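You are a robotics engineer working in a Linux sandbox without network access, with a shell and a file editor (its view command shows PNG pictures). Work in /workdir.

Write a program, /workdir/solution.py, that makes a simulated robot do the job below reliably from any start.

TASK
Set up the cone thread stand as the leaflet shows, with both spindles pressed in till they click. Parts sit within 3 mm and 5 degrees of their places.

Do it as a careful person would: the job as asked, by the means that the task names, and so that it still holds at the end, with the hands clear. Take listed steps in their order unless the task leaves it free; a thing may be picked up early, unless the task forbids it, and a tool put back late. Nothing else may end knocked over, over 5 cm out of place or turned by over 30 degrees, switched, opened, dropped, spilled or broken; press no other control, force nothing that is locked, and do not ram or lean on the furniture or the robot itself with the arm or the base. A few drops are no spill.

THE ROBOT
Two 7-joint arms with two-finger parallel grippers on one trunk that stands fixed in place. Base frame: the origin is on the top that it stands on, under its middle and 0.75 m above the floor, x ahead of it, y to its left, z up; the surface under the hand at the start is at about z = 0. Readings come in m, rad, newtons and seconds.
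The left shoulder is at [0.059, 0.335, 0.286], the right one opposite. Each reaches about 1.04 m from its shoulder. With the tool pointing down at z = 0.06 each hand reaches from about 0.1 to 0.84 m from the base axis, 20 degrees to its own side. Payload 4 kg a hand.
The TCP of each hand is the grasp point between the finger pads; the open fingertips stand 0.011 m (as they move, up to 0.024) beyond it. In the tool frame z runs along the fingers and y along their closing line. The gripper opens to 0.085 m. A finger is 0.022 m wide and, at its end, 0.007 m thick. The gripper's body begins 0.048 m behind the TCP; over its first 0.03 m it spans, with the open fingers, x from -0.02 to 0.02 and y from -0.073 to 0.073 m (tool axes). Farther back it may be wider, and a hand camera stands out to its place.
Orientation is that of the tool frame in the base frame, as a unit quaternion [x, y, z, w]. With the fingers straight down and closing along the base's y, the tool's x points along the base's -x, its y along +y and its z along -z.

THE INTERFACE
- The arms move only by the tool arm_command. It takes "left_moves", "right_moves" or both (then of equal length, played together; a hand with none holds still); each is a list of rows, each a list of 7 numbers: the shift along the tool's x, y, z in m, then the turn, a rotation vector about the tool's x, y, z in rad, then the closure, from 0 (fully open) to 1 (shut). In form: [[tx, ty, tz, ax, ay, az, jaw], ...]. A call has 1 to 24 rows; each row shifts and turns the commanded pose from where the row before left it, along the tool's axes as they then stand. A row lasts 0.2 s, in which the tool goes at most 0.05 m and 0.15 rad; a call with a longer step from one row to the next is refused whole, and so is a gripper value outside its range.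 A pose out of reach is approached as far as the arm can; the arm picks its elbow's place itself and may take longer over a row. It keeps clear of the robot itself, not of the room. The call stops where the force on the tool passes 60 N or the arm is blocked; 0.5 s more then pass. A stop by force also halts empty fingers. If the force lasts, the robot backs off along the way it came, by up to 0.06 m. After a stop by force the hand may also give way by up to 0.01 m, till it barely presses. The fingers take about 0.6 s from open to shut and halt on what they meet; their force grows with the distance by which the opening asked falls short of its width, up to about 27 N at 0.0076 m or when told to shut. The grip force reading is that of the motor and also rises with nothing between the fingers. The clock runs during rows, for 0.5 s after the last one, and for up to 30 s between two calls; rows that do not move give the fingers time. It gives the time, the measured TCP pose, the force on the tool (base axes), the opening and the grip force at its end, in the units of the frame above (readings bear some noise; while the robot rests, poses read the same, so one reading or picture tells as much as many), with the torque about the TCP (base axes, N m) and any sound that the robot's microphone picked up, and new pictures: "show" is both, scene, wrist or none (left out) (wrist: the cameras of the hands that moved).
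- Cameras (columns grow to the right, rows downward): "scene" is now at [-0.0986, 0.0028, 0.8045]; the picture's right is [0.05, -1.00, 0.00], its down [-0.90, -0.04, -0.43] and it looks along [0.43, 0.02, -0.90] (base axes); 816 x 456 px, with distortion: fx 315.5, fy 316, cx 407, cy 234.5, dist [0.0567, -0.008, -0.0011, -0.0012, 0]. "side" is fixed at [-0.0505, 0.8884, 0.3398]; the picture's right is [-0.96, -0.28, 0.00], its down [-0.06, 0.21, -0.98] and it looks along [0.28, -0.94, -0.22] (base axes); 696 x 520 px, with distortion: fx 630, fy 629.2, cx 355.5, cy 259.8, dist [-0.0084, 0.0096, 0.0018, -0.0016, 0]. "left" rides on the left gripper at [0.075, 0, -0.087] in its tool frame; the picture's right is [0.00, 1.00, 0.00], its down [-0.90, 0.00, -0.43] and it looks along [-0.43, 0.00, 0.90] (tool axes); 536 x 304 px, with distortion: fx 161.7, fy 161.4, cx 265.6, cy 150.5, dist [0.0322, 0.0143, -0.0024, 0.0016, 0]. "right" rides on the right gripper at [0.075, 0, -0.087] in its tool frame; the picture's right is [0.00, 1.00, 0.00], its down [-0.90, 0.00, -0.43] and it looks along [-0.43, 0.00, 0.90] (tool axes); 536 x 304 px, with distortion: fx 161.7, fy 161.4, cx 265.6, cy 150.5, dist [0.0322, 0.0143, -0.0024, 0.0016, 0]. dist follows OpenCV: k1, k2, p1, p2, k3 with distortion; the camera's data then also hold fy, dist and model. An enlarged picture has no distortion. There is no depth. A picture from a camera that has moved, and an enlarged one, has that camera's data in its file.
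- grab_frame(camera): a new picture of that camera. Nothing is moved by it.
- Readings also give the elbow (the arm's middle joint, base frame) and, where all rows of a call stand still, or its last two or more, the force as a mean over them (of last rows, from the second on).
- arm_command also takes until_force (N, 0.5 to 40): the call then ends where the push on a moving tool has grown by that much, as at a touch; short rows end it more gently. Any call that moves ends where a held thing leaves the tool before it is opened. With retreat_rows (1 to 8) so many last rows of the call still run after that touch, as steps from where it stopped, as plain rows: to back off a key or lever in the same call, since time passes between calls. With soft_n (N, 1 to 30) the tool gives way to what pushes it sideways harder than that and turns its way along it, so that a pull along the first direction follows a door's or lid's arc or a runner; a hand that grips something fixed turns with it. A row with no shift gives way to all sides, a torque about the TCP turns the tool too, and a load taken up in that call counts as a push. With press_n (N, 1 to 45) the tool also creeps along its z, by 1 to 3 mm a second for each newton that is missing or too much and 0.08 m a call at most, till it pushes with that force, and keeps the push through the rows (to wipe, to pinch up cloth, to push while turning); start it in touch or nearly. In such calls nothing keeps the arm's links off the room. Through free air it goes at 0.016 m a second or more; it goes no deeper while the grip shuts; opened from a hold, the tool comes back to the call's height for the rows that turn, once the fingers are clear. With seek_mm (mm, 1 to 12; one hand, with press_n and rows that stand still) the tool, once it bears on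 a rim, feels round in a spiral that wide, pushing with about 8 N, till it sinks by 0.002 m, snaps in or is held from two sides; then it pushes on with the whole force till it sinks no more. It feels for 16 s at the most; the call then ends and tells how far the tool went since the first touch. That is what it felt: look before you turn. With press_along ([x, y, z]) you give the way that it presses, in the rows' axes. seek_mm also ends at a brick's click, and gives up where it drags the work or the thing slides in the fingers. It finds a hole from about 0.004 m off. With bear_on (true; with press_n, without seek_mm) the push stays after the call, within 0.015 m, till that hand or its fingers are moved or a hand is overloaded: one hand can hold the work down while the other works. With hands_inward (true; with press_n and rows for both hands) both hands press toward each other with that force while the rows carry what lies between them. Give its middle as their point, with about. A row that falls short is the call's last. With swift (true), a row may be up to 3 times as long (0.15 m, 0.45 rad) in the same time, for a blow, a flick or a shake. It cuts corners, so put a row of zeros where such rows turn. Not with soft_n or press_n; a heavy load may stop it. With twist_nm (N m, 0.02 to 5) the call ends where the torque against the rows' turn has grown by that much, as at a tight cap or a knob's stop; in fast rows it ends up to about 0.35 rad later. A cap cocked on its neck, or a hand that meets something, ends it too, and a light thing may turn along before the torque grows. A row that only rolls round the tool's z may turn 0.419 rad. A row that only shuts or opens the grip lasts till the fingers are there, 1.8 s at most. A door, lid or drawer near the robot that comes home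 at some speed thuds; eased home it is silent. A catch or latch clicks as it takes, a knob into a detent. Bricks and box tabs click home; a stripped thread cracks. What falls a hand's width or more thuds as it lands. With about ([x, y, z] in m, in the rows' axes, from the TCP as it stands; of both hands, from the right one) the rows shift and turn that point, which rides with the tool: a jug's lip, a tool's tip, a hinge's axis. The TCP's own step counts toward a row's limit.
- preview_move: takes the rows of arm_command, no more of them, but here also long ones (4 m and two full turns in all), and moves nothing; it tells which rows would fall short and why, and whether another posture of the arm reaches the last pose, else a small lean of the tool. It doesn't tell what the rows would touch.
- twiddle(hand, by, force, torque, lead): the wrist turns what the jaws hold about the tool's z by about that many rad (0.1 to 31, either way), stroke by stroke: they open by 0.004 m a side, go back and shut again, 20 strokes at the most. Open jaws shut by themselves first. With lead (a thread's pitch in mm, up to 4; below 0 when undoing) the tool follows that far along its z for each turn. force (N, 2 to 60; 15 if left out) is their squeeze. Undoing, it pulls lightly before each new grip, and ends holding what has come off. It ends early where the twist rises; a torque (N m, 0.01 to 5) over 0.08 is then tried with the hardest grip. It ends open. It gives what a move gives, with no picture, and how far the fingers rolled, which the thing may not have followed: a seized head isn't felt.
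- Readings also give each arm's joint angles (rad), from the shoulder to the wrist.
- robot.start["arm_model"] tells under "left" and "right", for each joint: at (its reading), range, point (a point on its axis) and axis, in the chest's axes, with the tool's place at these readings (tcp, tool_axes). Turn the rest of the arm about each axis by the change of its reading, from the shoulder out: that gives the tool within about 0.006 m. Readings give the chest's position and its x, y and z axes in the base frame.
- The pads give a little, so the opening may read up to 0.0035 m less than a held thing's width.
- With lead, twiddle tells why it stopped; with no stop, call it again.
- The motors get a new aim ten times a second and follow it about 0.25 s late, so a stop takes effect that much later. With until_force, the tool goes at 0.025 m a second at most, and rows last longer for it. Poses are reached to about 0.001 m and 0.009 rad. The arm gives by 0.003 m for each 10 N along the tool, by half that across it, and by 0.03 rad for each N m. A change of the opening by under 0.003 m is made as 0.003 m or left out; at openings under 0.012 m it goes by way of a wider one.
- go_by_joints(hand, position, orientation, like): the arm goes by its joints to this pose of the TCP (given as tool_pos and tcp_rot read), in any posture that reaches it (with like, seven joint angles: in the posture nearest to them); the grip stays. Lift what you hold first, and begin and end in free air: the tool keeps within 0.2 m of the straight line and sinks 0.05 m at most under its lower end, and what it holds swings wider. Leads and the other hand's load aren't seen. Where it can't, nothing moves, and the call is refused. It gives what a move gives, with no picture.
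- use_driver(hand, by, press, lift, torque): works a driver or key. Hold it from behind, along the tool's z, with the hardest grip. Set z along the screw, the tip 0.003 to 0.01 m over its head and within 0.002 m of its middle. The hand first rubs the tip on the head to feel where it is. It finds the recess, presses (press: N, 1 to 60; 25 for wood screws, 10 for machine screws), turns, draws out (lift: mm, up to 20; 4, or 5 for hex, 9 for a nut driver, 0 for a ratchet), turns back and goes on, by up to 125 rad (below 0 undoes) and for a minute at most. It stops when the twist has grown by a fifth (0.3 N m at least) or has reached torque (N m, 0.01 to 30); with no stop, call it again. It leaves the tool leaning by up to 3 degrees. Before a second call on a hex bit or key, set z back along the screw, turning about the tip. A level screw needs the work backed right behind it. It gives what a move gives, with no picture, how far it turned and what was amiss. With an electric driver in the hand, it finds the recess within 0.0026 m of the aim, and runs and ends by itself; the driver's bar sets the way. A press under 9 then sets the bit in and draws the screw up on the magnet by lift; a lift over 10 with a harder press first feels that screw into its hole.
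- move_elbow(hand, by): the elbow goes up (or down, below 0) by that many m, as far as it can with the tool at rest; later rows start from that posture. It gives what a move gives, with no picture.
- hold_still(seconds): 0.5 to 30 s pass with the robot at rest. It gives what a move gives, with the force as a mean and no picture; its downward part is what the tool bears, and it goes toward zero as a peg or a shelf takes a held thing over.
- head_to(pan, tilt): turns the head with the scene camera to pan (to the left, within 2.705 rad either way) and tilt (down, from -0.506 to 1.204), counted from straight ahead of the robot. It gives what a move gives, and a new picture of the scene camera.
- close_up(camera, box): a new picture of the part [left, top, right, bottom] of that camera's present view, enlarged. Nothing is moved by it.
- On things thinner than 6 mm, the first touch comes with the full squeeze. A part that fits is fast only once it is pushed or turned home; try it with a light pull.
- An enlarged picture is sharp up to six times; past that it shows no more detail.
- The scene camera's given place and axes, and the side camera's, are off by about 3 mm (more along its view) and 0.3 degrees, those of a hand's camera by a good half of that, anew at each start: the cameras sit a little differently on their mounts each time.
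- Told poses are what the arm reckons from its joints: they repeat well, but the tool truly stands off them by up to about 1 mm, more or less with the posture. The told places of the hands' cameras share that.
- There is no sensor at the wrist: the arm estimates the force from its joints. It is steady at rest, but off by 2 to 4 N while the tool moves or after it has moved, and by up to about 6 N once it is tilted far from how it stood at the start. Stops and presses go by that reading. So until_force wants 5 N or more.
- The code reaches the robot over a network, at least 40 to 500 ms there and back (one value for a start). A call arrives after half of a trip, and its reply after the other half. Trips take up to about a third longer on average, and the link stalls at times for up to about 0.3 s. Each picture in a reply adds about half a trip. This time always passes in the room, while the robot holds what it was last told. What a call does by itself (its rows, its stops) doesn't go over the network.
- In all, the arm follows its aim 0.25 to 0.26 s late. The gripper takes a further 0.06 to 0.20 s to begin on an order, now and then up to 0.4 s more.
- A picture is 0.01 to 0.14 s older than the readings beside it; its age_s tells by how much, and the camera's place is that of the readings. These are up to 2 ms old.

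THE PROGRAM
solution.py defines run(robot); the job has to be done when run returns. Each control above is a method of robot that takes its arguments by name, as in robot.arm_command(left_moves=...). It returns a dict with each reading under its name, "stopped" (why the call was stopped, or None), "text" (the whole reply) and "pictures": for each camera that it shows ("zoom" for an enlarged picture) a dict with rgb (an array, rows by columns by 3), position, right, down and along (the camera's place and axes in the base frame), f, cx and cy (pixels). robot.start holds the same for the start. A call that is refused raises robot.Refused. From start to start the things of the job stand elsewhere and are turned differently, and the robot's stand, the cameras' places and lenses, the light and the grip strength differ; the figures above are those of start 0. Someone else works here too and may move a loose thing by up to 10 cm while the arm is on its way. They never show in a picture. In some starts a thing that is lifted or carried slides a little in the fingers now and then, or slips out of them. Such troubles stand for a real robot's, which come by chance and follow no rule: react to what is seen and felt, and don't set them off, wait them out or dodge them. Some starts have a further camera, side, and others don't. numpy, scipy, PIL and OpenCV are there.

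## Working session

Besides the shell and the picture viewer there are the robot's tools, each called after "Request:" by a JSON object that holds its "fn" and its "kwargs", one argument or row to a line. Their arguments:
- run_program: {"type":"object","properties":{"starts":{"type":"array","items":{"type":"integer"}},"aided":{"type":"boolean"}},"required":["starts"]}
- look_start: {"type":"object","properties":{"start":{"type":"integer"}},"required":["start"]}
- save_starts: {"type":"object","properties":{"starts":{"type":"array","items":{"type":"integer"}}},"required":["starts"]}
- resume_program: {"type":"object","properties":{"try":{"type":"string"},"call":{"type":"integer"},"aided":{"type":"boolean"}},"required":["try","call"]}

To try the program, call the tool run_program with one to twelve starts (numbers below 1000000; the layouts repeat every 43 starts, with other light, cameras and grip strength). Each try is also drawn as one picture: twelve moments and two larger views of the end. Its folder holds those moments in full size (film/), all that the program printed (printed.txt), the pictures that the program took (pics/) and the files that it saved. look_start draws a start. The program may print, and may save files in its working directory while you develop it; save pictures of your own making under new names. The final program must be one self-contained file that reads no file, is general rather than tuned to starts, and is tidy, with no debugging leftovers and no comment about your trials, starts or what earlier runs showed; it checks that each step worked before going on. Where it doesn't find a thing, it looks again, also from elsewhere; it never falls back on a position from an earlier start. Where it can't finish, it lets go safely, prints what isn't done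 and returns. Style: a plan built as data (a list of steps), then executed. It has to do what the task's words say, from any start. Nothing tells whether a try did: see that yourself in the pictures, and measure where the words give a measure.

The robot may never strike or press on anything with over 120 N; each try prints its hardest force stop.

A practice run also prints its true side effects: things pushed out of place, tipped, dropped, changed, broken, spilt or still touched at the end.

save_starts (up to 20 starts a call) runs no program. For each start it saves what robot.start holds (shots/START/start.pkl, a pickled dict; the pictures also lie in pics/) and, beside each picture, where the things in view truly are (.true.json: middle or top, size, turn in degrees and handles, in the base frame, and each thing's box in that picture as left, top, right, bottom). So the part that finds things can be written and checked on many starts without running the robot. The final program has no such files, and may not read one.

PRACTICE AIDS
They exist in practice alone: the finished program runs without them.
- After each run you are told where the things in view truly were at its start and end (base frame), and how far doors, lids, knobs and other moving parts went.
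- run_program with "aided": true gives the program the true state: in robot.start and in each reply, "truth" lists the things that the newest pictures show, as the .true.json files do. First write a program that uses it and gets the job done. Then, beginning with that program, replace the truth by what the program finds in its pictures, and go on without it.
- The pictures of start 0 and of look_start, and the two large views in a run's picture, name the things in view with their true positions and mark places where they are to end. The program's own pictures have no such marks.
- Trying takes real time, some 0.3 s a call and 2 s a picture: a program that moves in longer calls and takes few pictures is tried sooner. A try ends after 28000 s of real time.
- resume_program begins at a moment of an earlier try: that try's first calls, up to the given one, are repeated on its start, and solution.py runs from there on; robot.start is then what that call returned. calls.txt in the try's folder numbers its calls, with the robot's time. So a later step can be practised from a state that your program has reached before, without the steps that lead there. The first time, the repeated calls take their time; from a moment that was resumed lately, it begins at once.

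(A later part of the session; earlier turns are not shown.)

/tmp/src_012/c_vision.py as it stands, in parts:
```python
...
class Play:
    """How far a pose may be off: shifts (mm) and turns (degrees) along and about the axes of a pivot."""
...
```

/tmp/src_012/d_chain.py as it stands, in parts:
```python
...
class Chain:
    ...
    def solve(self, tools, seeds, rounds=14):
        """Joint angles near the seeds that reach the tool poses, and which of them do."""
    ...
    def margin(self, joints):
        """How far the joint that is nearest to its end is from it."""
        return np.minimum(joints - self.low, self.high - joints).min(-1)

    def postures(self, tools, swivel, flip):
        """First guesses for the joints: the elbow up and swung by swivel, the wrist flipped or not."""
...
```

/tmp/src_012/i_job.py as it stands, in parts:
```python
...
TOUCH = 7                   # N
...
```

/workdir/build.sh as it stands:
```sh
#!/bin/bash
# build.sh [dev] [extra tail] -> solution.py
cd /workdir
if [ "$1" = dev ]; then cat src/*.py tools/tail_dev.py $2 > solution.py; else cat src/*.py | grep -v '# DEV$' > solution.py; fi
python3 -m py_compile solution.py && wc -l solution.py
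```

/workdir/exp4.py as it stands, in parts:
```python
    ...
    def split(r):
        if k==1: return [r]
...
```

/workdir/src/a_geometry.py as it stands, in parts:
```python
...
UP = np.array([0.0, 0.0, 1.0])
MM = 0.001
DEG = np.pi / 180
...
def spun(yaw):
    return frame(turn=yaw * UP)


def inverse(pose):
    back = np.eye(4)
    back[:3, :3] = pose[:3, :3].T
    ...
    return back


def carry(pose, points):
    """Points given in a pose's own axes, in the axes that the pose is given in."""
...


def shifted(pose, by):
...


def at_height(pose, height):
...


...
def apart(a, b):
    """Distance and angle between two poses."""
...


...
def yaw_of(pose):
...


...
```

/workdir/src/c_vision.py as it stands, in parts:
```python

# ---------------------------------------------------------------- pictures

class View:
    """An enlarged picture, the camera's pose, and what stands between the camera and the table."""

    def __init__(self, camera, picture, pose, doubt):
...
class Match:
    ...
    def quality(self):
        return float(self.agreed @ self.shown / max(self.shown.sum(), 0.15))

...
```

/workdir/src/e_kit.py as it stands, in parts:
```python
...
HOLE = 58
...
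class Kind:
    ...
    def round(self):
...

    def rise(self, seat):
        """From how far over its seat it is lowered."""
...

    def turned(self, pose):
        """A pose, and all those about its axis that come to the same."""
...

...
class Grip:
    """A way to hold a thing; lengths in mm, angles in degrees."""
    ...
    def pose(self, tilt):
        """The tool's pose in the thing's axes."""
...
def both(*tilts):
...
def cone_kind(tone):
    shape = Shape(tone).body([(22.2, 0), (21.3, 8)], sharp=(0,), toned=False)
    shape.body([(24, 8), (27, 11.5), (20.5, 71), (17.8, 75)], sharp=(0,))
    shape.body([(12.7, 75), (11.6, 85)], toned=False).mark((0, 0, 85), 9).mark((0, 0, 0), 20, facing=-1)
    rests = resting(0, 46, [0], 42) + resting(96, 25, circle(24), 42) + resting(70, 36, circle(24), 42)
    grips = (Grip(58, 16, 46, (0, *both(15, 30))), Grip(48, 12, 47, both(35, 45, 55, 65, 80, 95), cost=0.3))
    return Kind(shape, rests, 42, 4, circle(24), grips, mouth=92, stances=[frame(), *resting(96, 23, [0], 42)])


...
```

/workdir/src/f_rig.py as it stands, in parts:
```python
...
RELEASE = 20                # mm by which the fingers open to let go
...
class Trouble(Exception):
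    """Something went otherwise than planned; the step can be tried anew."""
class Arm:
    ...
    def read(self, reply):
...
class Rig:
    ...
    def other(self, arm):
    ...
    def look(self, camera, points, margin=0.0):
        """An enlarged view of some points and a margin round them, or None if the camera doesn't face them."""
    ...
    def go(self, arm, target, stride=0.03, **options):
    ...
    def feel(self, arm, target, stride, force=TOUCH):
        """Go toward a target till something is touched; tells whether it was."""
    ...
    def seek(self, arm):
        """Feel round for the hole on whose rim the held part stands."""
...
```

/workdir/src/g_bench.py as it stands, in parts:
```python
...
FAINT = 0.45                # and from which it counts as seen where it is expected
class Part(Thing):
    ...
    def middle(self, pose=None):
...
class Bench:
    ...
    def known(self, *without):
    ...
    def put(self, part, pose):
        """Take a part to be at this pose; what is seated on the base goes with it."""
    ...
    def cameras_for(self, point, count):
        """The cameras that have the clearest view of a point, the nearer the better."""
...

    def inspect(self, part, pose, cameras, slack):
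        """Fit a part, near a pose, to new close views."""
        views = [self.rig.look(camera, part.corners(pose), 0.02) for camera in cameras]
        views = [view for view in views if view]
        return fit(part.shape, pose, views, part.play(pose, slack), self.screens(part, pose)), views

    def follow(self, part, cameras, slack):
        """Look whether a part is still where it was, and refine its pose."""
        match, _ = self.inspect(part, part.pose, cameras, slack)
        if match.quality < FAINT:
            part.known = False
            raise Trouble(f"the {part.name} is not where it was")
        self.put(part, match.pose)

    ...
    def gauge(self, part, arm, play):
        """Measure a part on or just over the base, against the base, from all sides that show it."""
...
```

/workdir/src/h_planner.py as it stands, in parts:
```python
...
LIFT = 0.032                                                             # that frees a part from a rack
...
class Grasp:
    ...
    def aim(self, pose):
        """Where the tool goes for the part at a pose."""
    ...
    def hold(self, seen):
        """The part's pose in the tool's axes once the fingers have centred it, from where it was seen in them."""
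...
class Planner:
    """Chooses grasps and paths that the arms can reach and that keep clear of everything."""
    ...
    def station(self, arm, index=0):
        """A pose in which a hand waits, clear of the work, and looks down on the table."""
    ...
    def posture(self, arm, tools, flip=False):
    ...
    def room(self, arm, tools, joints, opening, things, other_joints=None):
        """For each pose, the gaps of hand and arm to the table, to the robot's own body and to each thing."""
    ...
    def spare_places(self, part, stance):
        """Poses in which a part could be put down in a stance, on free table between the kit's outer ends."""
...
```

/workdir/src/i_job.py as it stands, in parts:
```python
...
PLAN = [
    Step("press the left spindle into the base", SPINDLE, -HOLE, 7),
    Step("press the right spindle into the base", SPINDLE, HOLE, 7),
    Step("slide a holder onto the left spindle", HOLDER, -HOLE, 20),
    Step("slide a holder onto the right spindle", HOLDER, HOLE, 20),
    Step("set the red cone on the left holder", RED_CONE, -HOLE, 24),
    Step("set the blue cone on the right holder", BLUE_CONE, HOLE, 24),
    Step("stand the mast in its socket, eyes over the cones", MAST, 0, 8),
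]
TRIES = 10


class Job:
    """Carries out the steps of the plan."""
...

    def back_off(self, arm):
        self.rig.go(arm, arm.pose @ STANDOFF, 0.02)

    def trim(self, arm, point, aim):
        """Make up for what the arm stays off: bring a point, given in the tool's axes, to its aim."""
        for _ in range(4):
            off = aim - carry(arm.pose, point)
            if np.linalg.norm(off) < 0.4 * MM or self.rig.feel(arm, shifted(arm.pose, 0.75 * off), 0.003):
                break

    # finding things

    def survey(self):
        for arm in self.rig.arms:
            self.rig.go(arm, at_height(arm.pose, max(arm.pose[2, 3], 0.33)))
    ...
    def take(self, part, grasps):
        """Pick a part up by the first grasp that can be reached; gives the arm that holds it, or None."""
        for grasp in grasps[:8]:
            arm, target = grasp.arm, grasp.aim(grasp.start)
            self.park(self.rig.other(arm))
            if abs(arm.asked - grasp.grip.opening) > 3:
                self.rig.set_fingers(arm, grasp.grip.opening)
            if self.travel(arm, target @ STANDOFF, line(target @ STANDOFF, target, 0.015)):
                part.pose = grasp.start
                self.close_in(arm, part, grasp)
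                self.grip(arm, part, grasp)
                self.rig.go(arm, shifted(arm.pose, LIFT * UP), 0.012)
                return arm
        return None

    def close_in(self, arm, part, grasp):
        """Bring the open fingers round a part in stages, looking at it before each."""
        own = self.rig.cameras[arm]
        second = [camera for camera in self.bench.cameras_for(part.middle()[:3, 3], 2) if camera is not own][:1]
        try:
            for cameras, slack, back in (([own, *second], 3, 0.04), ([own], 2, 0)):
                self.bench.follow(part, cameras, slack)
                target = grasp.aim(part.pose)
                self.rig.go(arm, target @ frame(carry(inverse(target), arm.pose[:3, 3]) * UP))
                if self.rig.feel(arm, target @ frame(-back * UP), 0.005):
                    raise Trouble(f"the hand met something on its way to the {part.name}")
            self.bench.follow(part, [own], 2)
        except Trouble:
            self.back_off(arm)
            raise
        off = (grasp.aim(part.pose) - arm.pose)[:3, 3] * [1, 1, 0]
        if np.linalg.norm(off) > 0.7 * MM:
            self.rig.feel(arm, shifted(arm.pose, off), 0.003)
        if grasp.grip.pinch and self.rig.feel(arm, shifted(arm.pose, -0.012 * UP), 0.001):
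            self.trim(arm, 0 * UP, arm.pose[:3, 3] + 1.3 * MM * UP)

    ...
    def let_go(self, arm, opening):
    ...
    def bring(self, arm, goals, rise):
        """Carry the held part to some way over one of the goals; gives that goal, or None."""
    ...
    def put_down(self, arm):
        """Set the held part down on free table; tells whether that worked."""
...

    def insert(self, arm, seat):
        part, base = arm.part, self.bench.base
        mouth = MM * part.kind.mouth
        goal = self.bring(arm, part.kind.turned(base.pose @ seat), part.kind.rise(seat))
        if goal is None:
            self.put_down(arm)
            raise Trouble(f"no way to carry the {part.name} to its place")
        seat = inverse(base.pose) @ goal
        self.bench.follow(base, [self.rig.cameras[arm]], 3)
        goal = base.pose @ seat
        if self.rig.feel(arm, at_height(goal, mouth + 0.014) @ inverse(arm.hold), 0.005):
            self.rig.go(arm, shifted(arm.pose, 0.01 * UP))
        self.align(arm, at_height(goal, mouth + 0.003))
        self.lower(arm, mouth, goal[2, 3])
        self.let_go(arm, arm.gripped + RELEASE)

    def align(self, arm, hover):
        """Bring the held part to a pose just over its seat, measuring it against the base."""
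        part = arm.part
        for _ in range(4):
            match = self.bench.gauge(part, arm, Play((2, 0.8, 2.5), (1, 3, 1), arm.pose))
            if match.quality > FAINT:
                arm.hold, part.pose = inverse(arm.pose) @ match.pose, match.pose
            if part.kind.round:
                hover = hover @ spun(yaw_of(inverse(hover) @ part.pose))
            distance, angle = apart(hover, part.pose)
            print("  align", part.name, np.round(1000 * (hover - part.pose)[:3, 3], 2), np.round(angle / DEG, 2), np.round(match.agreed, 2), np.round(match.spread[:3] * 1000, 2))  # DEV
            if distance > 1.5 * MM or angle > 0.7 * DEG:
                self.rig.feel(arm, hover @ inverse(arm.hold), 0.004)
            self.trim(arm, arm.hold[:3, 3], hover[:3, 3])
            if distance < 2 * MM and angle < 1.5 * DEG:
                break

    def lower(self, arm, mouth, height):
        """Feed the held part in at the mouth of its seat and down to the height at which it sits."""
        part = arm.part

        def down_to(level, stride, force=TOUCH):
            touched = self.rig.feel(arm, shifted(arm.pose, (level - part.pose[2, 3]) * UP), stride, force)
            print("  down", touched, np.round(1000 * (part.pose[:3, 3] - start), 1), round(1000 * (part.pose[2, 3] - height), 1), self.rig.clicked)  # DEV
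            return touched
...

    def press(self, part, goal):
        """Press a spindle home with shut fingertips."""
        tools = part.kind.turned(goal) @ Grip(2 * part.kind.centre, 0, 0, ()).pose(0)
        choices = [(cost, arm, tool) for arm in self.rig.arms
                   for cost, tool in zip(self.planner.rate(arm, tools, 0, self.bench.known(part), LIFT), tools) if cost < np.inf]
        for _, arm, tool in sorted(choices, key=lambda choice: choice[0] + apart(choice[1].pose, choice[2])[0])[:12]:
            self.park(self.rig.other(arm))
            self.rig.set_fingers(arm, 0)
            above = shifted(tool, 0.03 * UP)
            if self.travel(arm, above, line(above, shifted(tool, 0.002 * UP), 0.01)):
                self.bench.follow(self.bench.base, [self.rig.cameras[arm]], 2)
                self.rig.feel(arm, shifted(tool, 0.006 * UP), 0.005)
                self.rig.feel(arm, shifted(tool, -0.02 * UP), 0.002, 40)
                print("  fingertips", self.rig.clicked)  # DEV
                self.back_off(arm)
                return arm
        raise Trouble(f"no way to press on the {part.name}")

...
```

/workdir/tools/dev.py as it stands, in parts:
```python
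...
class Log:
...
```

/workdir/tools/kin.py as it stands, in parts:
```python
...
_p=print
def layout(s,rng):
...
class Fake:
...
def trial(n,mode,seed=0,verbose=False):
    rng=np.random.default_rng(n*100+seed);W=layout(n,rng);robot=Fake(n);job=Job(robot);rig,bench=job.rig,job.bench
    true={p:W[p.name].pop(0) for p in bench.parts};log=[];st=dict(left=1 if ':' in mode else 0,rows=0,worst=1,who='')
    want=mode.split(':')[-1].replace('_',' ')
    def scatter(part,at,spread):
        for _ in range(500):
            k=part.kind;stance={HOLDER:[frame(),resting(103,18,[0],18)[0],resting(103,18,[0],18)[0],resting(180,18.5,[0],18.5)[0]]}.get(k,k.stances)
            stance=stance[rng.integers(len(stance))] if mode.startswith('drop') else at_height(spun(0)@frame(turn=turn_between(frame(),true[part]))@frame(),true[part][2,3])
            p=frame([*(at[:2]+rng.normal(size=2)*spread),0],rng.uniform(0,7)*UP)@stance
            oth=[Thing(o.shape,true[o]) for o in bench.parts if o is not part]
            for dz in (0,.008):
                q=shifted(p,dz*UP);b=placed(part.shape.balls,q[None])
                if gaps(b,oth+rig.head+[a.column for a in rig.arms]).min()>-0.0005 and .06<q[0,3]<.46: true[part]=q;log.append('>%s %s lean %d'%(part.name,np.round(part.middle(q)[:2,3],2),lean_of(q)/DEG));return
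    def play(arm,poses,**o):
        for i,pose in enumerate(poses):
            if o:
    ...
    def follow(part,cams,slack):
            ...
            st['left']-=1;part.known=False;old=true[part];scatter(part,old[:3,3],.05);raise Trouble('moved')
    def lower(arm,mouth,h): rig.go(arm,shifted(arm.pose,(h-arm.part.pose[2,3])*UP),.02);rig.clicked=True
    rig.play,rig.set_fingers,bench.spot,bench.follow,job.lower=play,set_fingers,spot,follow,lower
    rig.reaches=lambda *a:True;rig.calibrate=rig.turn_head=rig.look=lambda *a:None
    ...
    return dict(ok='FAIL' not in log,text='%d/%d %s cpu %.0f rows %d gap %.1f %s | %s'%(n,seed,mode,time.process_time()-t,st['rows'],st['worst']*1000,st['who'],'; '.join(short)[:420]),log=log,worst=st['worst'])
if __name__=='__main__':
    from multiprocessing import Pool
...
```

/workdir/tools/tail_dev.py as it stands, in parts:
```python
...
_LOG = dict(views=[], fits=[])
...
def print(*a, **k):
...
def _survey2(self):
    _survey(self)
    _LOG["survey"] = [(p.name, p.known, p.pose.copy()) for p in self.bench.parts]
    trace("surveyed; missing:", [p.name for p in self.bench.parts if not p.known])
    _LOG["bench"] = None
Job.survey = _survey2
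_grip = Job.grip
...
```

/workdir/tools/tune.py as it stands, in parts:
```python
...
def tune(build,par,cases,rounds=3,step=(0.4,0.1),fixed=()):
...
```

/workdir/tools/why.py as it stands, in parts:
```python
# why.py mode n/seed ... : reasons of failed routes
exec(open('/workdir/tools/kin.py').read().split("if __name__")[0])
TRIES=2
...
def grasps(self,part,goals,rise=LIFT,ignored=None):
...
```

```bash
cd /workdir
cat > /tmp/z.py <<'E'
exec(open('/workdir/tools/kin.py').read().split("if __name__")[0])
L=Log('013_start42')
for n,k,p in L.L['survey']: _p(n,k,np.round(p[:3,3],3),np.round(p[:3,2],2))
rob=Fake(42);job=Job(rob);b=job.bench;pl=job.planner
for part,(n,k,p) in zip(b.parts,L.L['survey']): b.put(part,p)
part=b.parts[7];arm=job.rig.arms[1]
for a in job.rig.arms:
    j,_=pl.posture(a,pl.station(a)[None]);a.joints=j[0];a.pose=pl.station(a)
start=part.pose@spun(np.arctan2(-part.pose[2,1],-part.pose[2,0]));starts=part.kind.turned(start)
others=b.known(part)
for arm in job.rig.arms:
  waiting=pl.posture(job.rig.other(arm),pl.station(job.rig.other(arm))[None])[0][0]
  for grip in part.kind.grips:
    for tilt in grip.tilts:
        tools=starts@grip.pose(tilt);rows=np.flatnonzero(tools[:,2,2]<0.15)
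        if not len(rows): continue
        out=[]
        for sw in (0,-0.6,0.6,-1.1,1.1):
         for flip in(False,True):
          t=tools[rows];j,ok=arm.chain.solve(t,arm.chain.postures(t,np.full(len(t),sw),np.full(len(t),flip)))
          ok&=arm.chain.margin(j)>0.05
          if ok.any():
            r=pl.room(arm,t[ok],j[ok],grip.opening,others+[part],waiting);i=r.min(1).argmax()
            out.append((round(r[i].min()*1000,1),sw,flip,(['table','self']+[o.name for o in others+[part]])[r[i].argmin()],int(ok.sum())))
        if out: _p(arm.name,tilt,sorted(out)[::-1][:2])
E
python3 /tmp/z.py
```

```text
leaflet True [0.567 0.004 0.   ] [ 0. -0.  1.]
base True [ 0.276 -0.023 -0.001] [ 0. -0.  1.]
spindle board True [0.31  0.244 0.   ] [-0.  0.  1.]
mast board True [ 0.32  -0.253 -0.   ] [-0. -0.  1.]
mast True [ 0.38  -0.254  0.005] [-0.01  0.    1.  ]
spindle True [0.364 0.244 0.008] [0.03 0.03 1.  ]
spindle True [0.361 0.295 0.009] [0.03 0.02 1.  ]
red cone True [ 0.189 -0.297  0.027] [-0.97  0.21 -0.09]
blue cone True [ 0.316 -0.217  0.004] [ 0.01 -0.    1.  ]
holder True [0.226 0.141 0.003] [-0.01 -0.23  0.97]
holder True [0.21  0.213 0.004] [-0.29 -0.02  0.96]
left 0 [(np.float64(-55.8), 0, False, 'table', 23), (np.float64(-55.8), -0.6, False, 'table', 23)]
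left 15 [(np.float64(-32.6), 0.6, True, 'self', 9), (np.float64(-32.6), 0.6, False, 'self', 8)]
left -15 [(np.float64(-51.1), 0.6, True, 'table', 8), (np.float64(-51.1), 0.6, False, 'table', 9)]
left 30 [(np.float64(-24.6), 0.6, True, 'self', 9), (np.float64(-24.6), 0.6, False, 'self', 8)]
left -30 [(np.float64(-26.2), 0.6, True, 'table', 8), (np.float64(-26.2), 0.6, False, 'table', 9)]
left 35 [(np.float64(-17.3), 1.1, True, 'table', 5), (np.float64(-17.3), 1.1, False, 'table', 4)]
left -35 [(np.float64(-17.3), 1.1, True, 'table', 4), (np.float64(-17.3), 1.1, False, 'table', 5)]
left 45 [(np.float64(-14.5), 1.1, True, 'table', 6), (np.float64(-14.5), 1.1, False, 'table', 5)]
left -45 [(np.float64(-14.5), 1.1, True, 'table', 5), (np.float64(-14.5), 1.1, False, 'table', 6)]
left 55 [(np.float64(-13.9), 1.1, True, 'table', 8), (np.float64(-13.9), 0.6, True, 'table', 8)]
left -55 [(np.float64(-13.9), 1.1, False, 'table', 7), (np.float64(-13.9), 0.6, True, 'table', 7)]
left 65 [(np.float64(-9.7), 1.1, True, 'self', 9), (np.float64(-9.7), 1.1, False, 'self', 8)]
left -65 [(np.float64(-9.7), 1.1, True, 'self', 8), (np.float64(-9.7), 1.1, False, 'self', 9)]
left 80 [(np.float64(-3.7), 1.1, True, 'table', 8), (np.float64(-3.7), 1.1, False, 'table', 6)]
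left -80 [(np.float64(-3.7), 1.1, True, 'table', 7), (np.float64(-3.7), 1.1, False, 'table', 7)]
left 95 [(np.float64(4.9), 1.1, True, 'self', 8), (np.float64(4.9), 1.1, False, 'self', 7)]
left -95 [(np.float64(3.4), 1.1, True, 'self', 7), (np.float64(3.4), 1.1, False, 'self', 7)]
right 0 [(np.float64(-55.8), 0, True, 'table', 23), (np.float64(-55.8), -0.6, True, 'table', 23)]
right 15 [(np.float64(-32.6), 0.6, True, 'self', 9), (np.float64(-32.6), 0.6, False, 'self', 9)]
right -15 [(np.float64(-51.1), 1.1, True, 'table', 7), (np.float64(-51.1), 1.1, False, 'table', 8)]
right 30 [(np.float64(-24.6), 1.1, True, 'self', 10), (np.float64(-24.6), 1.1, False, 'self', 9)]
right -30 [(np.float64(-26.2), 1.1, True, 'table', 9), (np.float64(-26.2), 1.1, False, 'table', 10)]
right 35 [(np.float64(-17.3), 1.1, True, 'table', 7), (np.float64(-17.3), 1.1, False, 'table', 7)]
right -35 [(np.float64(-17.3), 1.1, True, 'table', 7), (np.float64(-17.3), 1.1, False, 'table', 7)]
right 45 [(np.float64(-14.5), 1.1, True, 'table', 7), (np.float64(-14.5), 1.1, False, 'table', 7)]
right -45 [(np.float64(-14.5), 1.1, True, 'table', 7), (np.float64(-14.5), 1.1, False, 'table', 7)]
right 55 [(np.float64(-13.9), 1.1, True, 'table', 6), (np.float64(-13.9), 1.1, False, 'table', 6)]
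right -55 [(np.float64(-13.9), 1.1, True, 'table', 6), (np.float64(-13.9), 1.1, False, 'table', 6)]
right 65 [(np.float64(-13.2), 0, True, 'table', 6), (np.float64(-13.2), 0, False, 'table', 6)]
right -65 [(np.float64(-13.2), 0, True, 'table', 6), (np.float64(-13.2), 0, False, 'table', 6)]
right 80 [(np.float64(-12.0), 0, True, 'table', 6), (np.float64(-12.0), 0, False, 'table', 6)]
right -80 [(np.float64(-12.0), 0, True, 'table', 6), (np.float64(-12.0), 0, False, 'table', 6)]
right 95 [(np.float64(-10.7), 0.6, True, 'table', 6), (np.float64(-10.7), 0.6, False, 'table', 6)]
right -95 [(np.float64(-10.7), 0.6, True, 'table', 6), (np.float64(-10.7), 0.6, False, 'table', 6)]
```

View /workdir/runs/013_start42/film.png

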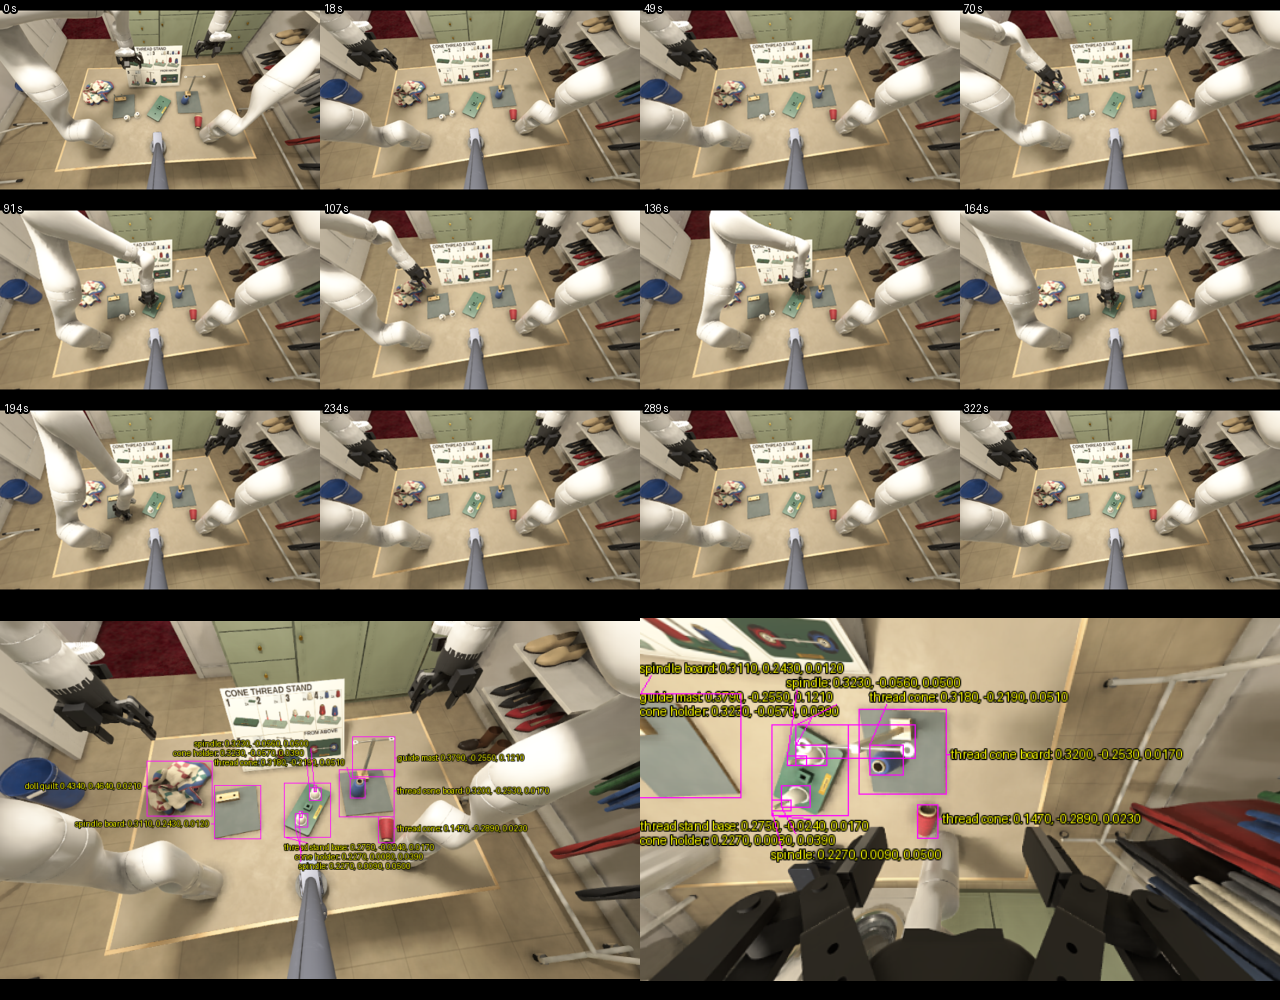

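```bash
cd /workdir && python3 - <<'E'
def sub(p,*pairs):
    s=open(p).read()
    for a,b in pairs:
        assert s.count(a)==1,(p,a,s.count(a))
        s=s.replace(a,b)
    open(p,'w').write(s)
sub('src/e_kit.py',
("""    grips = (Grip(58, 16, 46, (0, *both(15, 30))), Grip(48, 12, 47, both(35, 45, 55, 65, 80, 95), cost=0.3))
""","""    grips = (Grip(58, 16, 46, (0, *both(15, 30))), Grip(48, 12, 47, both(35, 45, 55, 65, 80, 95), cost=0.3),
             Grip(38, 12, 49, both(110, 125, 140), cost=1))
"""))
sub('src/g_bench.py',
("""    def inspect(self, part, pose, cameras, slack):""",
'''    def cameras_with(self, arm, point, count):
        """A hand's own camera, and as many more as asked of those with a clear view of a point."""
        own = self.rig.cameras[arm]
        return [own] + [camera for camera in self.cameras_for(point, count + 1) if camera is not own][:count]

    def inspect(self, part, pose, cameras, slack):'''),
("""        match, _ = self.inspect(part, part.pose, cameras, slack)
        if match.quality < FAINT:""","""        match, _ = self.inspect(part, part.pose, cameras, slack)
        if match.shown.sum() < GLIMPSE:
            return
        if match.quality < FAINT:"""),
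("""        own = self.rig.cameras[arm]
        cameras = [own] + [camera for camera in self.cameras_for(part.pose[:3, 3], 3) if camera is not own]
        views = [self.rig.look(camera, window, 0.005) for camera in cameras]
""","""        views = [self.rig.look(camera, window, 0.005) for camera in self.cameras_with(arm, part.pose[:3, 3], 2)]
"""))
sub('src/c_vision.py',
("max(self.shown.sum(), 0.15))","max(self.shown.sum(), GLIMPSE))"),
("# ---------------------------------------------------------------- pictures\n","# ---------------------------------------------------------------- pictures\n\nGLIMPSE = 0.15              # the least share of an outline that tells anything\n\n"))
s=open('src/i_job.py').read()
old=s[s.index("    def insert(self, arm, seat):"):s.index("    def press(self, part, goal):")]
new='''    def insert(self, arm, seat):
        """Put the held part onto its seat; where it lands on the rim, measure anew and aim a little aside."""
        part, base = arm.part, self.bench.base
        mouth = MM * part.kind.mouth
        goal = self.bring(arm, part.kind.turned(base.pose @ seat), part.kind.rise(seat))
        if goal is None:
            self.put_down(arm)
            raise Trouble(f"no way to carry the {part.name} to its place")
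        seat = inverse(base.pose) @ goal
        self.bench.follow(base, self.bench.cameras_with(arm, base.pose[:3, 3], 1), 3)
        goal = base.pose @ seat
        if self.rig.feel(arm, at_height(goal, mouth + 0.014) @ inverse(arm.hold), 0.005):
            self.rise(arm, 0.01)
        for aside in ASIDES:
            self.align(arm, shifted(at_height(goal, mouth + 0.003), aside))
            if self.lower(arm, mouth, goal[2, 3]):
                return self.let_go(arm, arm.gripped + RELEASE)
        raise Trouble(f"the {part.name} did not go in")

    def align(self, arm, hover):
        """Bring the held part to a pose just over its seat, measuring it against the base."""
        part = arm.part
        for _ in range(4):
            match = self.bench.gauge(part, arm, Play((2, 0.8, 2.5), (1, 3, 1), arm.pose))
            if match.quality > FAINT:
                arm.hold, part.pose = inverse(arm.pose) @ match.pose, match.pose
            if part.kind.round:
                hover = hover @ spun(yaw_of(inverse(hover) @ part.pose))
            distance, angle = apart(hover, part.pose)
            print("  align", part.name, np.round(1000 * (hover - part.pose)[:3, 3], 2), np.round(angle / DEG, 2), np.round(match.agreed, 2), np.round(match.spread[:3] * 1000, 2))  # DEV
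            astray = distance > 1.5 * MM or angle > 0.7 * DEG
            if astray and self.rig.feel(arm, hover @ inverse(arm.hold), 0.004) or self.trim(arm, arm.hold[:3, 3], hover[:3, 3]):
                self.rise(arm, 0.004)
                hover = at_height(hover, part.pose[2, 3])
                print("  touched while aligning")  # DEV
            elif distance < 2 * MM and angle < 1.5 * DEG:
                break

    def lower(self, arm, mouth, height):
        """Feed the held part in at the mouth of its seat and down to where it sits; tells whether it went in."""
        part, inside = arm.part, mouth - 0.008

        def down_to(level, stride, force=TOUCH):
            touched = self.rig.feel(arm, shifted(arm.pose, (level - part.pose[2, 3]) * UP), stride, force)
            print("  down", touched, np.round(1000 * (part.pose[:3, 3] - start), 1), round(1000 * (part.pose[2, 3] - height), 1), self.rig.clicked)  # DEV
            return touched

        start = part.pose[:3, 3].copy()  # DEV
        if down_to(inside, 0.0015) and not self.rig.clicked:
            if part.kind.round:
                self.rig.seek(arm)
                print("  sought", np.round(1000 * (part.pose[:3, 3] - start), 1))  # DEV
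            if part.pose[2, 3] > mouth - 0.005:
                self.rise(arm, 0.006)
                return False
        if part.pose[2, 3] > height + 0.008:
            down_to(height + 0.005, 0.005, TOUCH + 3)
        down_to(height - 0.006, 0.0015)
        if part.kind.clicks and not self.rig.clicked:
            down_to(height - 0.006, 0.0015, 25)
        if part.pose[2, 3] < inside or self.rig.clicked:
            return True
        self.rise(arm, 0.016)
        return False

'''
s=s.replace(old,new);open('src/i_job.py','w').write(s)
sub('src/i_job.py',
("TRIES = 10\n","TRIES = 10\nASIDES = 0.8 * MM * np.array([(0, 0, 0), (0, 0, 0), (1, 0, 0), (0, 1, 0), (-1, 0, 0), (0, -1, 0)])\n"),
('''        """Make up for what the arm stays off: bring a point, given in the tool's axes, to its aim."""
        for _ in range(4):
            off = aim - carry(arm.pose, point)
            if np.linalg.norm(off) < 0.4 * MM or self.rig.feel(arm, shifted(arm.pose, 0.75 * off), 0.003):
                break
''','''        """Make up for what the arm stays off: bring a point, given in the tool's axes, to its aim.
        Tells whether something was touched."""
        for _ in range(4):
            off = aim - carry(arm.pose, point)
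            if np.linalg.norm(off * [1, 1, 0.6]) < 0.45 * MM:
                break
            if self.rig.feel(arm, shifted(arm.pose, 0.65 * off), 0.003):
                return True
        return False
'''),
("    def back_off(self, arm):","    def rise(self, arm, height):\n        self.rig.go(arm, shifted(arm.pose, height * UP), 0.012)\n\n    def back_off(self, arm):"),
("                self.rig.go(arm, shifted(arm.pose, LIFT * UP), 0.012)\n","                self.rise(arm, LIFT)\n"),
("""        own = self.rig.cameras[arm]
        second = [camera for camera in self.bench.cameras_for(part.middle()[:3, 3], 2) if camera is not own][:1]
        try:
            for cameras, slack, back in (([own, *second], 3, 0.04), ([own], 2, 0)):
                self.bench.follow(part, cameras, slack)
""","""        cameras = self.bench.cameras_with(arm, part.middle()[:3, 3], 1)
        try:
            for count, slack, back in ((2, 3, 0.04), (1, 2, 0)):
                self.bench.follow(part, cameras[:count], slack)
"""),
("self.bench.follow(part, [own], 2)","self.bench.follow(part, cameras[:1], 2)"),
("self.bench.follow(self.bench.base, [self.rig.cameras[arm]], 2)","self.bench.follow(self.bench.base, self.bench.cameras_with(arm, goal[:3, 3], 1), 2)"),
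("SPINDLE, -HOLE, 7)","SPINDLE, -HOLE, 7.5)"),("SPINDLE, HOLE, 7)","SPINDLE, HOLE, 7.5)"),
("HOLDER, -HOLE, 20)","HOLDER, -HOLE, 20.5)"),("HOLDER, HOLE, 20)","HOLDER, HOLE, 20.5)"),
("RED_CONE, -HOLE, 24)","RED_CONE, -HOLE, 24.5)"),("BLUE_CONE, HOLE, 24)","BLUE_CONE, HOLE, 24.5)"),
)
sub('tools/kin.py',
("rig.clicked=True\n","rig.clicked=True;return True\n"),
("    rng=np.random.default_rng(n*100+seed);W=layout(n,rng);","    rng=np.random.default_rng(n*100+seed);W=layout(n,rng)\n    if seed==0:\n        for f in sorted(glob.glob(f'/workdir/runs/*_start{n}/survey.pkl'))[-1:]:\n            S=pickle.load(open(f,'rb'))\n            for name in ('red cone','blue cone','holder'):\n                if all(k for m,k,p in S if m==name): W[name]=[p for m,k,p in S if m==name]\n    "))
sub('tools/tail_dev.py',("    _LOG[\"bench\"] = None\n","    pickle.dump(_LOG[\"survey\"], open(\"survey.pkl\", \"wb\"))\n"))
import glob,pickle
for f in glob.glob('runs/013_*/log.pkl'):
    pickle.dump(pickle.load(open(f,'rb'))['survey'],open(f.replace('log.pkl','survey.pkl'),'wb'))
E
./build.sh dev && OMP_NUM_THREADS=1 python3 tools/kin.py plain 42 35 8 27 -v
```

```text
1817 solution.py
42/0 plain cpu 14 rows 734 gap 7.8 self@fetch.set_aside.take.travel | [l spindle tilt 15 cost 1.0]; [l spindle tilt 15 cost 0.6]; [l holder tilt 15 cost 3.0]; [l holder tilt 45 cost 4.2]; [l red cone tilt 110 cost 4.3]; the red cone had to be moved first; [l red cone tilt 95 cost 2.5]; the red cone had to be moved first; [l red cone tilt 55 cost 2.5]; [r blue cone tilt 29 cost 1.5]; [r mast tilt 15 cost 0.7]
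35/0 plain cpu 17 rows 412 gap 7.0 base@attempt.insert.lower.go | [l spindle tilt 15 cost 0.6]*2; [l holder tilt 15 cost 2.8]; [l holder tilt 29 cost 2.5]; [l red cone tilt 125 cost 4.7]; the red cone had to be moved first; no way for the left hand to its station*10; FAIL*3
8/0 plain cpu 14 rows 723 gap 2.4 base@take.close_in.feel.go | [l spindle tilt 15 cost 0.9]; [l spindle tilt 15 cost 0.7]; [l holder tilt 15 cost 2.8]; [l holder tilt 29 cost 2.9]; [l red cone tilt 110 cost 4.2]; the red cone had to be moved first; [l red cone tilt 110 cost 2.6]; the red cone had to be moved first; [r red cone tilt 45 cost 4.9]; [r blue cone tilt 29 cost 1.3]; [r mast tilt 15 cost 0.8]
27/0 plain cpu 13 rows 841 gap 7.1 mast@fetch.set_aside.take.travel | [l spindle tilt 0 cost 0.5]; [l spindle tilt 0 cost 0.4]; [l holder tilt 15 cost 2.6]; [l holder tilt 15 cost 2.9]; [r red cone tilt 45 cost 2.9]; [r blue cone tilt 125 cost 3.5]; the blue cone had to be moved first; [r blue cone tilt 125 cost 2.6]; the blue cone had to be moved first; [l blue cone tilt 55 cost 6.1]; [r mast tilt 15 cost 0.7]
ok 3 of 4
```

```bash
cd /workdir && cat tools/why.py; cat > /tmp/z.py <<'E'
exec(open('/workdir/tools/kin.py').read().split("if __name__")[0])
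r0=Planner.route
def route(self,arm,target,onward=()):
    p=r0(self,arm,target,onward)
    _p('route',arm.name,'OK' if p else 'NONE',np.round(arm.pose[:3,3],2),np.round(arm.pose[:3,2],1),np.round(arm.joints,1),'->',np.round(target[:3,3],2),np.round(target[:3,2],1),arm.part and arm.part.name)
    return p
Planner.route=route
sa=Job.set_aside
def set_aside(self,part):
    _p('aside',part.name,np.round(part.pose[:3,3],2),np.round(part.pose[:3,2],1),[(len(self.planner.spare_places(part,s)),len(self.planner.grasps(part,self.planner.spare_places(part,s)))) for s in part.kind.stances]);return sa(self,part)
Job.set_aside=set_aside
TRIES=4
_p(trial(int(sys.argv[1]),'plain',0,True)['text'])
E
export OMP_NUM_THREADS=1; python3 /tmp/z.py 35 | tail -12 | cut -c1-220; python3 /tmp/z.py 27 | tail -20 | cut -c1-220
```

```text
# why.py mode n/seed ... : reasons of failed routes
exec(open('/workdir/tools/kin.py').read().split("if __name__")[0])
TRIES=2
_r=Planner.route;_g=Planner.grasps
def why(self,arm,start,poses,ex):
    j=self.track(arm,start,poses)
    if j is None:
        k=next(k for k in range(1,300) if self.track(arm,start,poses[:k]) is None);return 't%d/%d%s'%(k,len(poses),np.round(self.track(arm,start,poses[:k-1])[-1] if k>1 else start,1))
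    things=self.bench.known(arm.part);room=self.room(arm,np.array(poses),j,arm.opening,things)[ex:];k=np.unravel_index(room.argmin(),room.shape)
    return 'ok' if room.min()>0 else 'r%d/%d:%s%.0f'%(k[0],len(poses),(['tab','self']+[t.name for t in things])[k[1]],room.min()*1000)
N=[0]
def route(self,arm,target,onward=()):
    t=time.process_time();p=_r(self,arm,target,onward)
    if p is None and N[0]<int(os.environ.get('MAX',7)):
        N[0]+=1;out=[]
        for flip in (False,True):
            j,ok=self.posture(arm,target[None],flip)
            w=why(self,arm,j[0],[target,*onward],0) if ok[0] else 'ik';out.append(w[:50] if flip else w)
            if w=='ok':
                ws=list(itertools.islice(self.ways(arm,j[0],.1),6));out.append('ways%d'%len(ws))
                for way in ws[:2]:
                    poses,room=way;path=thinned([arm.pose,*poses[1:-1],target],np.clip(room[1:],0.012,0.03));out.append(why(self,arm,arm.joints,[*path,*onward],3))
        _p('  ',sys._getframe(2).f_code.co_name,arm.name[0],np.round(target[:3,3],2),np.round(target[:3,2],1),'%.1fs'%(time.process_time()-t),*out)
    return p
def grasps(self,part,goals,rise=LIFT,ignored=None):
    g=_g(self,part,goals,rise,ignored)
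    if (not g or g[0].cost>4.5) and N[0]<12: _p(' grasps',part.name,np.round(part.middle()[:3,3],3),np.round(part.pose[:3,2],2),len(goals),ignored and ignored.name,'->',len(g),[(x.arm.name[0],round(float(x.cost),1)) for x in g[:3]]);N[0]+=.3
    return g
Planner.route=route;Planner.grasps=grasps
for a in sys.argv[2:]:
    N[0]=0;_p(trial(int(a.split('/')[0]),sys.argv[1],int((a+'/0').split('/')[1]))['text'][:200])
route left OK [ 0.32 -0.04  0.17] [-0.3  0.  -1. ] [ 0.8  0.6 -0.   1.5 -0.2  1.2 -0.7] -> [0.36 0.2  0.12] [-0.2 -0.1 -1. ] None
route left OK [0.34 0.19 0.07] [-0.2 -0.1 -1. ] [ 0.3  0.5  0.1  2.1 -0.4  0.7 -0.5] -> [0.37 0.06 0.16] [-0.3 -0.  -1. ] holder
route left OK [0.39 0.06 0.13] [-0.3 -0.  -1. ] [ 0.6  0.6  0.   1.7 -0.2  1.1 -0.6] -> [0.34 0.25 0.11] [-0.5  0.1 -0.9] None
route left OK [0.3  0.26 0.07] [-0.5  0.1 -0.9] [ 0.3  0.7  0.   2.  -0.   1.   0. ] -> [ 0.3  -0.04  0.16] [-0.5  0.1 -0.9] holder
aside red cone [ 0.18 -0.26  0.03] [-1.  -0.2 -0.1] [(120, 0), (120, 8)]
route left OK [ 0.34 -0.04  0.12] [-0.5  0.1 -0.9] [ 0.7  0.9 -0.1  1.3 -0.3  1.4 -0.5] -> [ 0.18 -0.25  0.1 ] [-0.5 -0.1 -0.9] None
route left OK [ 0.14 -0.26  0.07] [-0.5 -0.1 -0.9] [ 0.9  1.1 -0.7  1.2  0.1  1.   1.6] -> [ 0.2  -0.5   0.07] [-0.  -0.5 -0.9] red cone
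route left NONE [ 0.2  -0.46  0.1 ] [-0.  -0.5 -0.9] [ 1.3  1.1 -0.2  0.9  0.1  0.7  0.2] -> [0.35 0.37 0.37] [ 0. -0. -1.] None
route left NONE [ 0.2  -0.46  0.1 ] [-0.  -0.5 -0.9] [ 1.3  1.1 -0.2  0.9  0.1  0.7  0.2] -> [0.35 0.37 0.37] [ 0. -0. -1.] None
route left NONE [ 0.2  -0.46  0.1 ] [-0.  -0.5 -0.9] [ 1.3  1.1 -0.2  0.9  0.1  0.7  0.2] -> [0.35 0.37 0.37] [ 0. -0. -1.] None
route left NONE [ 0.2  -0.46  0.1 ] [-0.  -0.5 -0.9] [ 1.3  1.1 -0.2  0.9  0.1  0.7  0.2] -> [0.35 0.37 0.37] [ 0. -0. -1.] None
35/0 plain cpu 13 rows 412 gap 7.0 base@attempt.insert.lower.go | [l spindle tilt 15 cost 0.6]*2; [l holder tilt 15 cost 2.8]; [l holder tilt 29 cost 2.5]; [l red cone tilt 125 cost 4.7]; the red cone had to be moved fir
route left OK [0.29 0.06 0.07] [-0.2  0.2 -1. ] [ 0.9  0.6  0.1  1.9 -0.1  0.9  0. ] -> [ 0.26 -0.21  0.16] [-0.2  0.1 -1. ] holder
route left OK [ 0.27 -0.23  0.13] [-0.2  0.1 -1. ] [ 1.2  1.   0.1  0.8 -0.2  1.5 -0.5] -> [ 0.27 -0.07  0.12] [ 0.   0.1 -1. ] None
route left OK [ 0.27 -0.06  0.07] [ 0.   0.1 -1. ] [ 1.5  0.7  0.6  1.8 -0.5  0.9 -2.2] -> [ 0.37 -0.22  0.16] [-0.2  0.1 -1. ] holder
route left OK [ 0.39 -0.22  0.13] [-0.2  0.1 -1. ] [ 1.   1.2  0.2  0.4 -0.3  1.8 -0.6] -> [0.35 0.37 0.37] [ 0. -0. -1.] None
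route right OK [ 0.35 -0.52  0.37] [ 0. -0. -1.] [-0.1  0.1  0.5  1.6 -0.   1.5  0.7] -> [ 0.18 -0.66  0.08] [ 0.2  0.8 -0.6] None
route right OK [ 0.2  -0.6   0.07] [ 0.2  0.8 -0.6] [-1.3  1.   0.2  1.6 -0.4  1.5  2.7] -> [ 0.26 -0.22  0.18] [-0.6  0.4 -0.7] red cone
aside blue cone [ 0.21 -0.39  0.03] [-1.   0.1 -0.1] [(120, 0), (84, 8)]
route right OK [ 0.31 -0.25  0.14] [-0.6  0.4 -0.7] [ 0.3  0.7  0.5  1.9 -0.5  1.5  0. ] -> [ 0.21 -0.39  0.1 ] [-0.5  0.  -0.9] None
route right OK [ 0.17 -0.39  0.06] [-0.5  0.  -0.9] [ 0.1  0.6  0.5  2.4 -0.2  0.7  0.5] -> [ 0.14 -0.56  0.07] [-0.2  0.4 -0.9] blue cone
aside blue cone [ 0.16 -0.59  0.03] [-0.5  0.9 -0.1] [(96, 0), (60, 15)]
route right OK [ 0.16 -0.59  0.1 ] [-0.2  0.4 -0.9] [-0.6  0.7  0.8  1.9 -0.3  1.2  0.5] -> [ 0.16 -0.59  0.1 ] [-0.2  0.4 -0.9] None
route right OK [ 0.14 -0.56  0.06] [-0.2  0.4 -0.9] [-0.7  0.8  0.7  2.1 -0.4  1.   0.6] -> [ 0.18 -0.56  0.07] [ 0.   0.5 -0.9] blue cone
route right OK [ 0.18 -0.6   0.1 ] [ 0.   0.5 -0.9] [-0.8  0.8  0.8  1.9 -0.5  1.3  0.3] -> [ 0.35 -0.52  0.37] [ 0. -0. -1.] None
route left OK [0.35 0.37 0.37] [ 0. -0. -1.] [ 0.3 -0.1  0.4  1.7  0.   1.5  0.1] -> [ 0.18 -0.49  0.09] [-0.  -0.7 -0.8] None
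route left OK [ 0.18 -0.54  0.06] [-0.  -0.7 -0.8] [ 1.3  1.2 -0.2  0.8 -0.   0.4  0.2] -> [ 0.37 -0.21  0.18] [-0.4 -0.7 -0.6] blue cone
route left OK [ 0.41 -0.16  0.12] [-0.4 -0.7 -0.6] [ 0.4  1.  -0.1  1.5 -1.   1.1 -0.9] -> [0.35 0.37 0.37] [ 0. -0. -1.] None
route right OK [ 0.35 -0.52  0.37] [ 0. -0. -1.] [-0.2  0.1  0.5  1.6 -0.   1.5  0.6] -> [ 0.38 -0.43  0.3 ] [-0.  -0.3 -1. ] None
route right OK [ 0.38 -0.45  0.26] [-0.  -0.3 -1. ] [0.  0.1 0.2 1.9 0.3 1.1 1.5] -> [ 0.31 -0.22  0.28] [-0.3  0.  -1. ] mast
route right OK [ 0.33 -0.22  0.3 ] [-0.3  0.  -1. ] [ 0.4  0.2  0.1  1.7 -0.1  1.5 -0.3] -> [ 0.35 -0.52  0.37] [ 0. -0. -1.] None
27/0 plain cpu 16 rows 841 gap 7.1 mast@set_aside.set_aside.take.travel | [l spindle tilt 0 cost 0.5]; [l spindle tilt 0 cost 0.4]; [l holder tilt 15 cost 2.6]; [l holder tilt 15 cost 2.9]; [r red cone tilt 45 cost 2.9];
```

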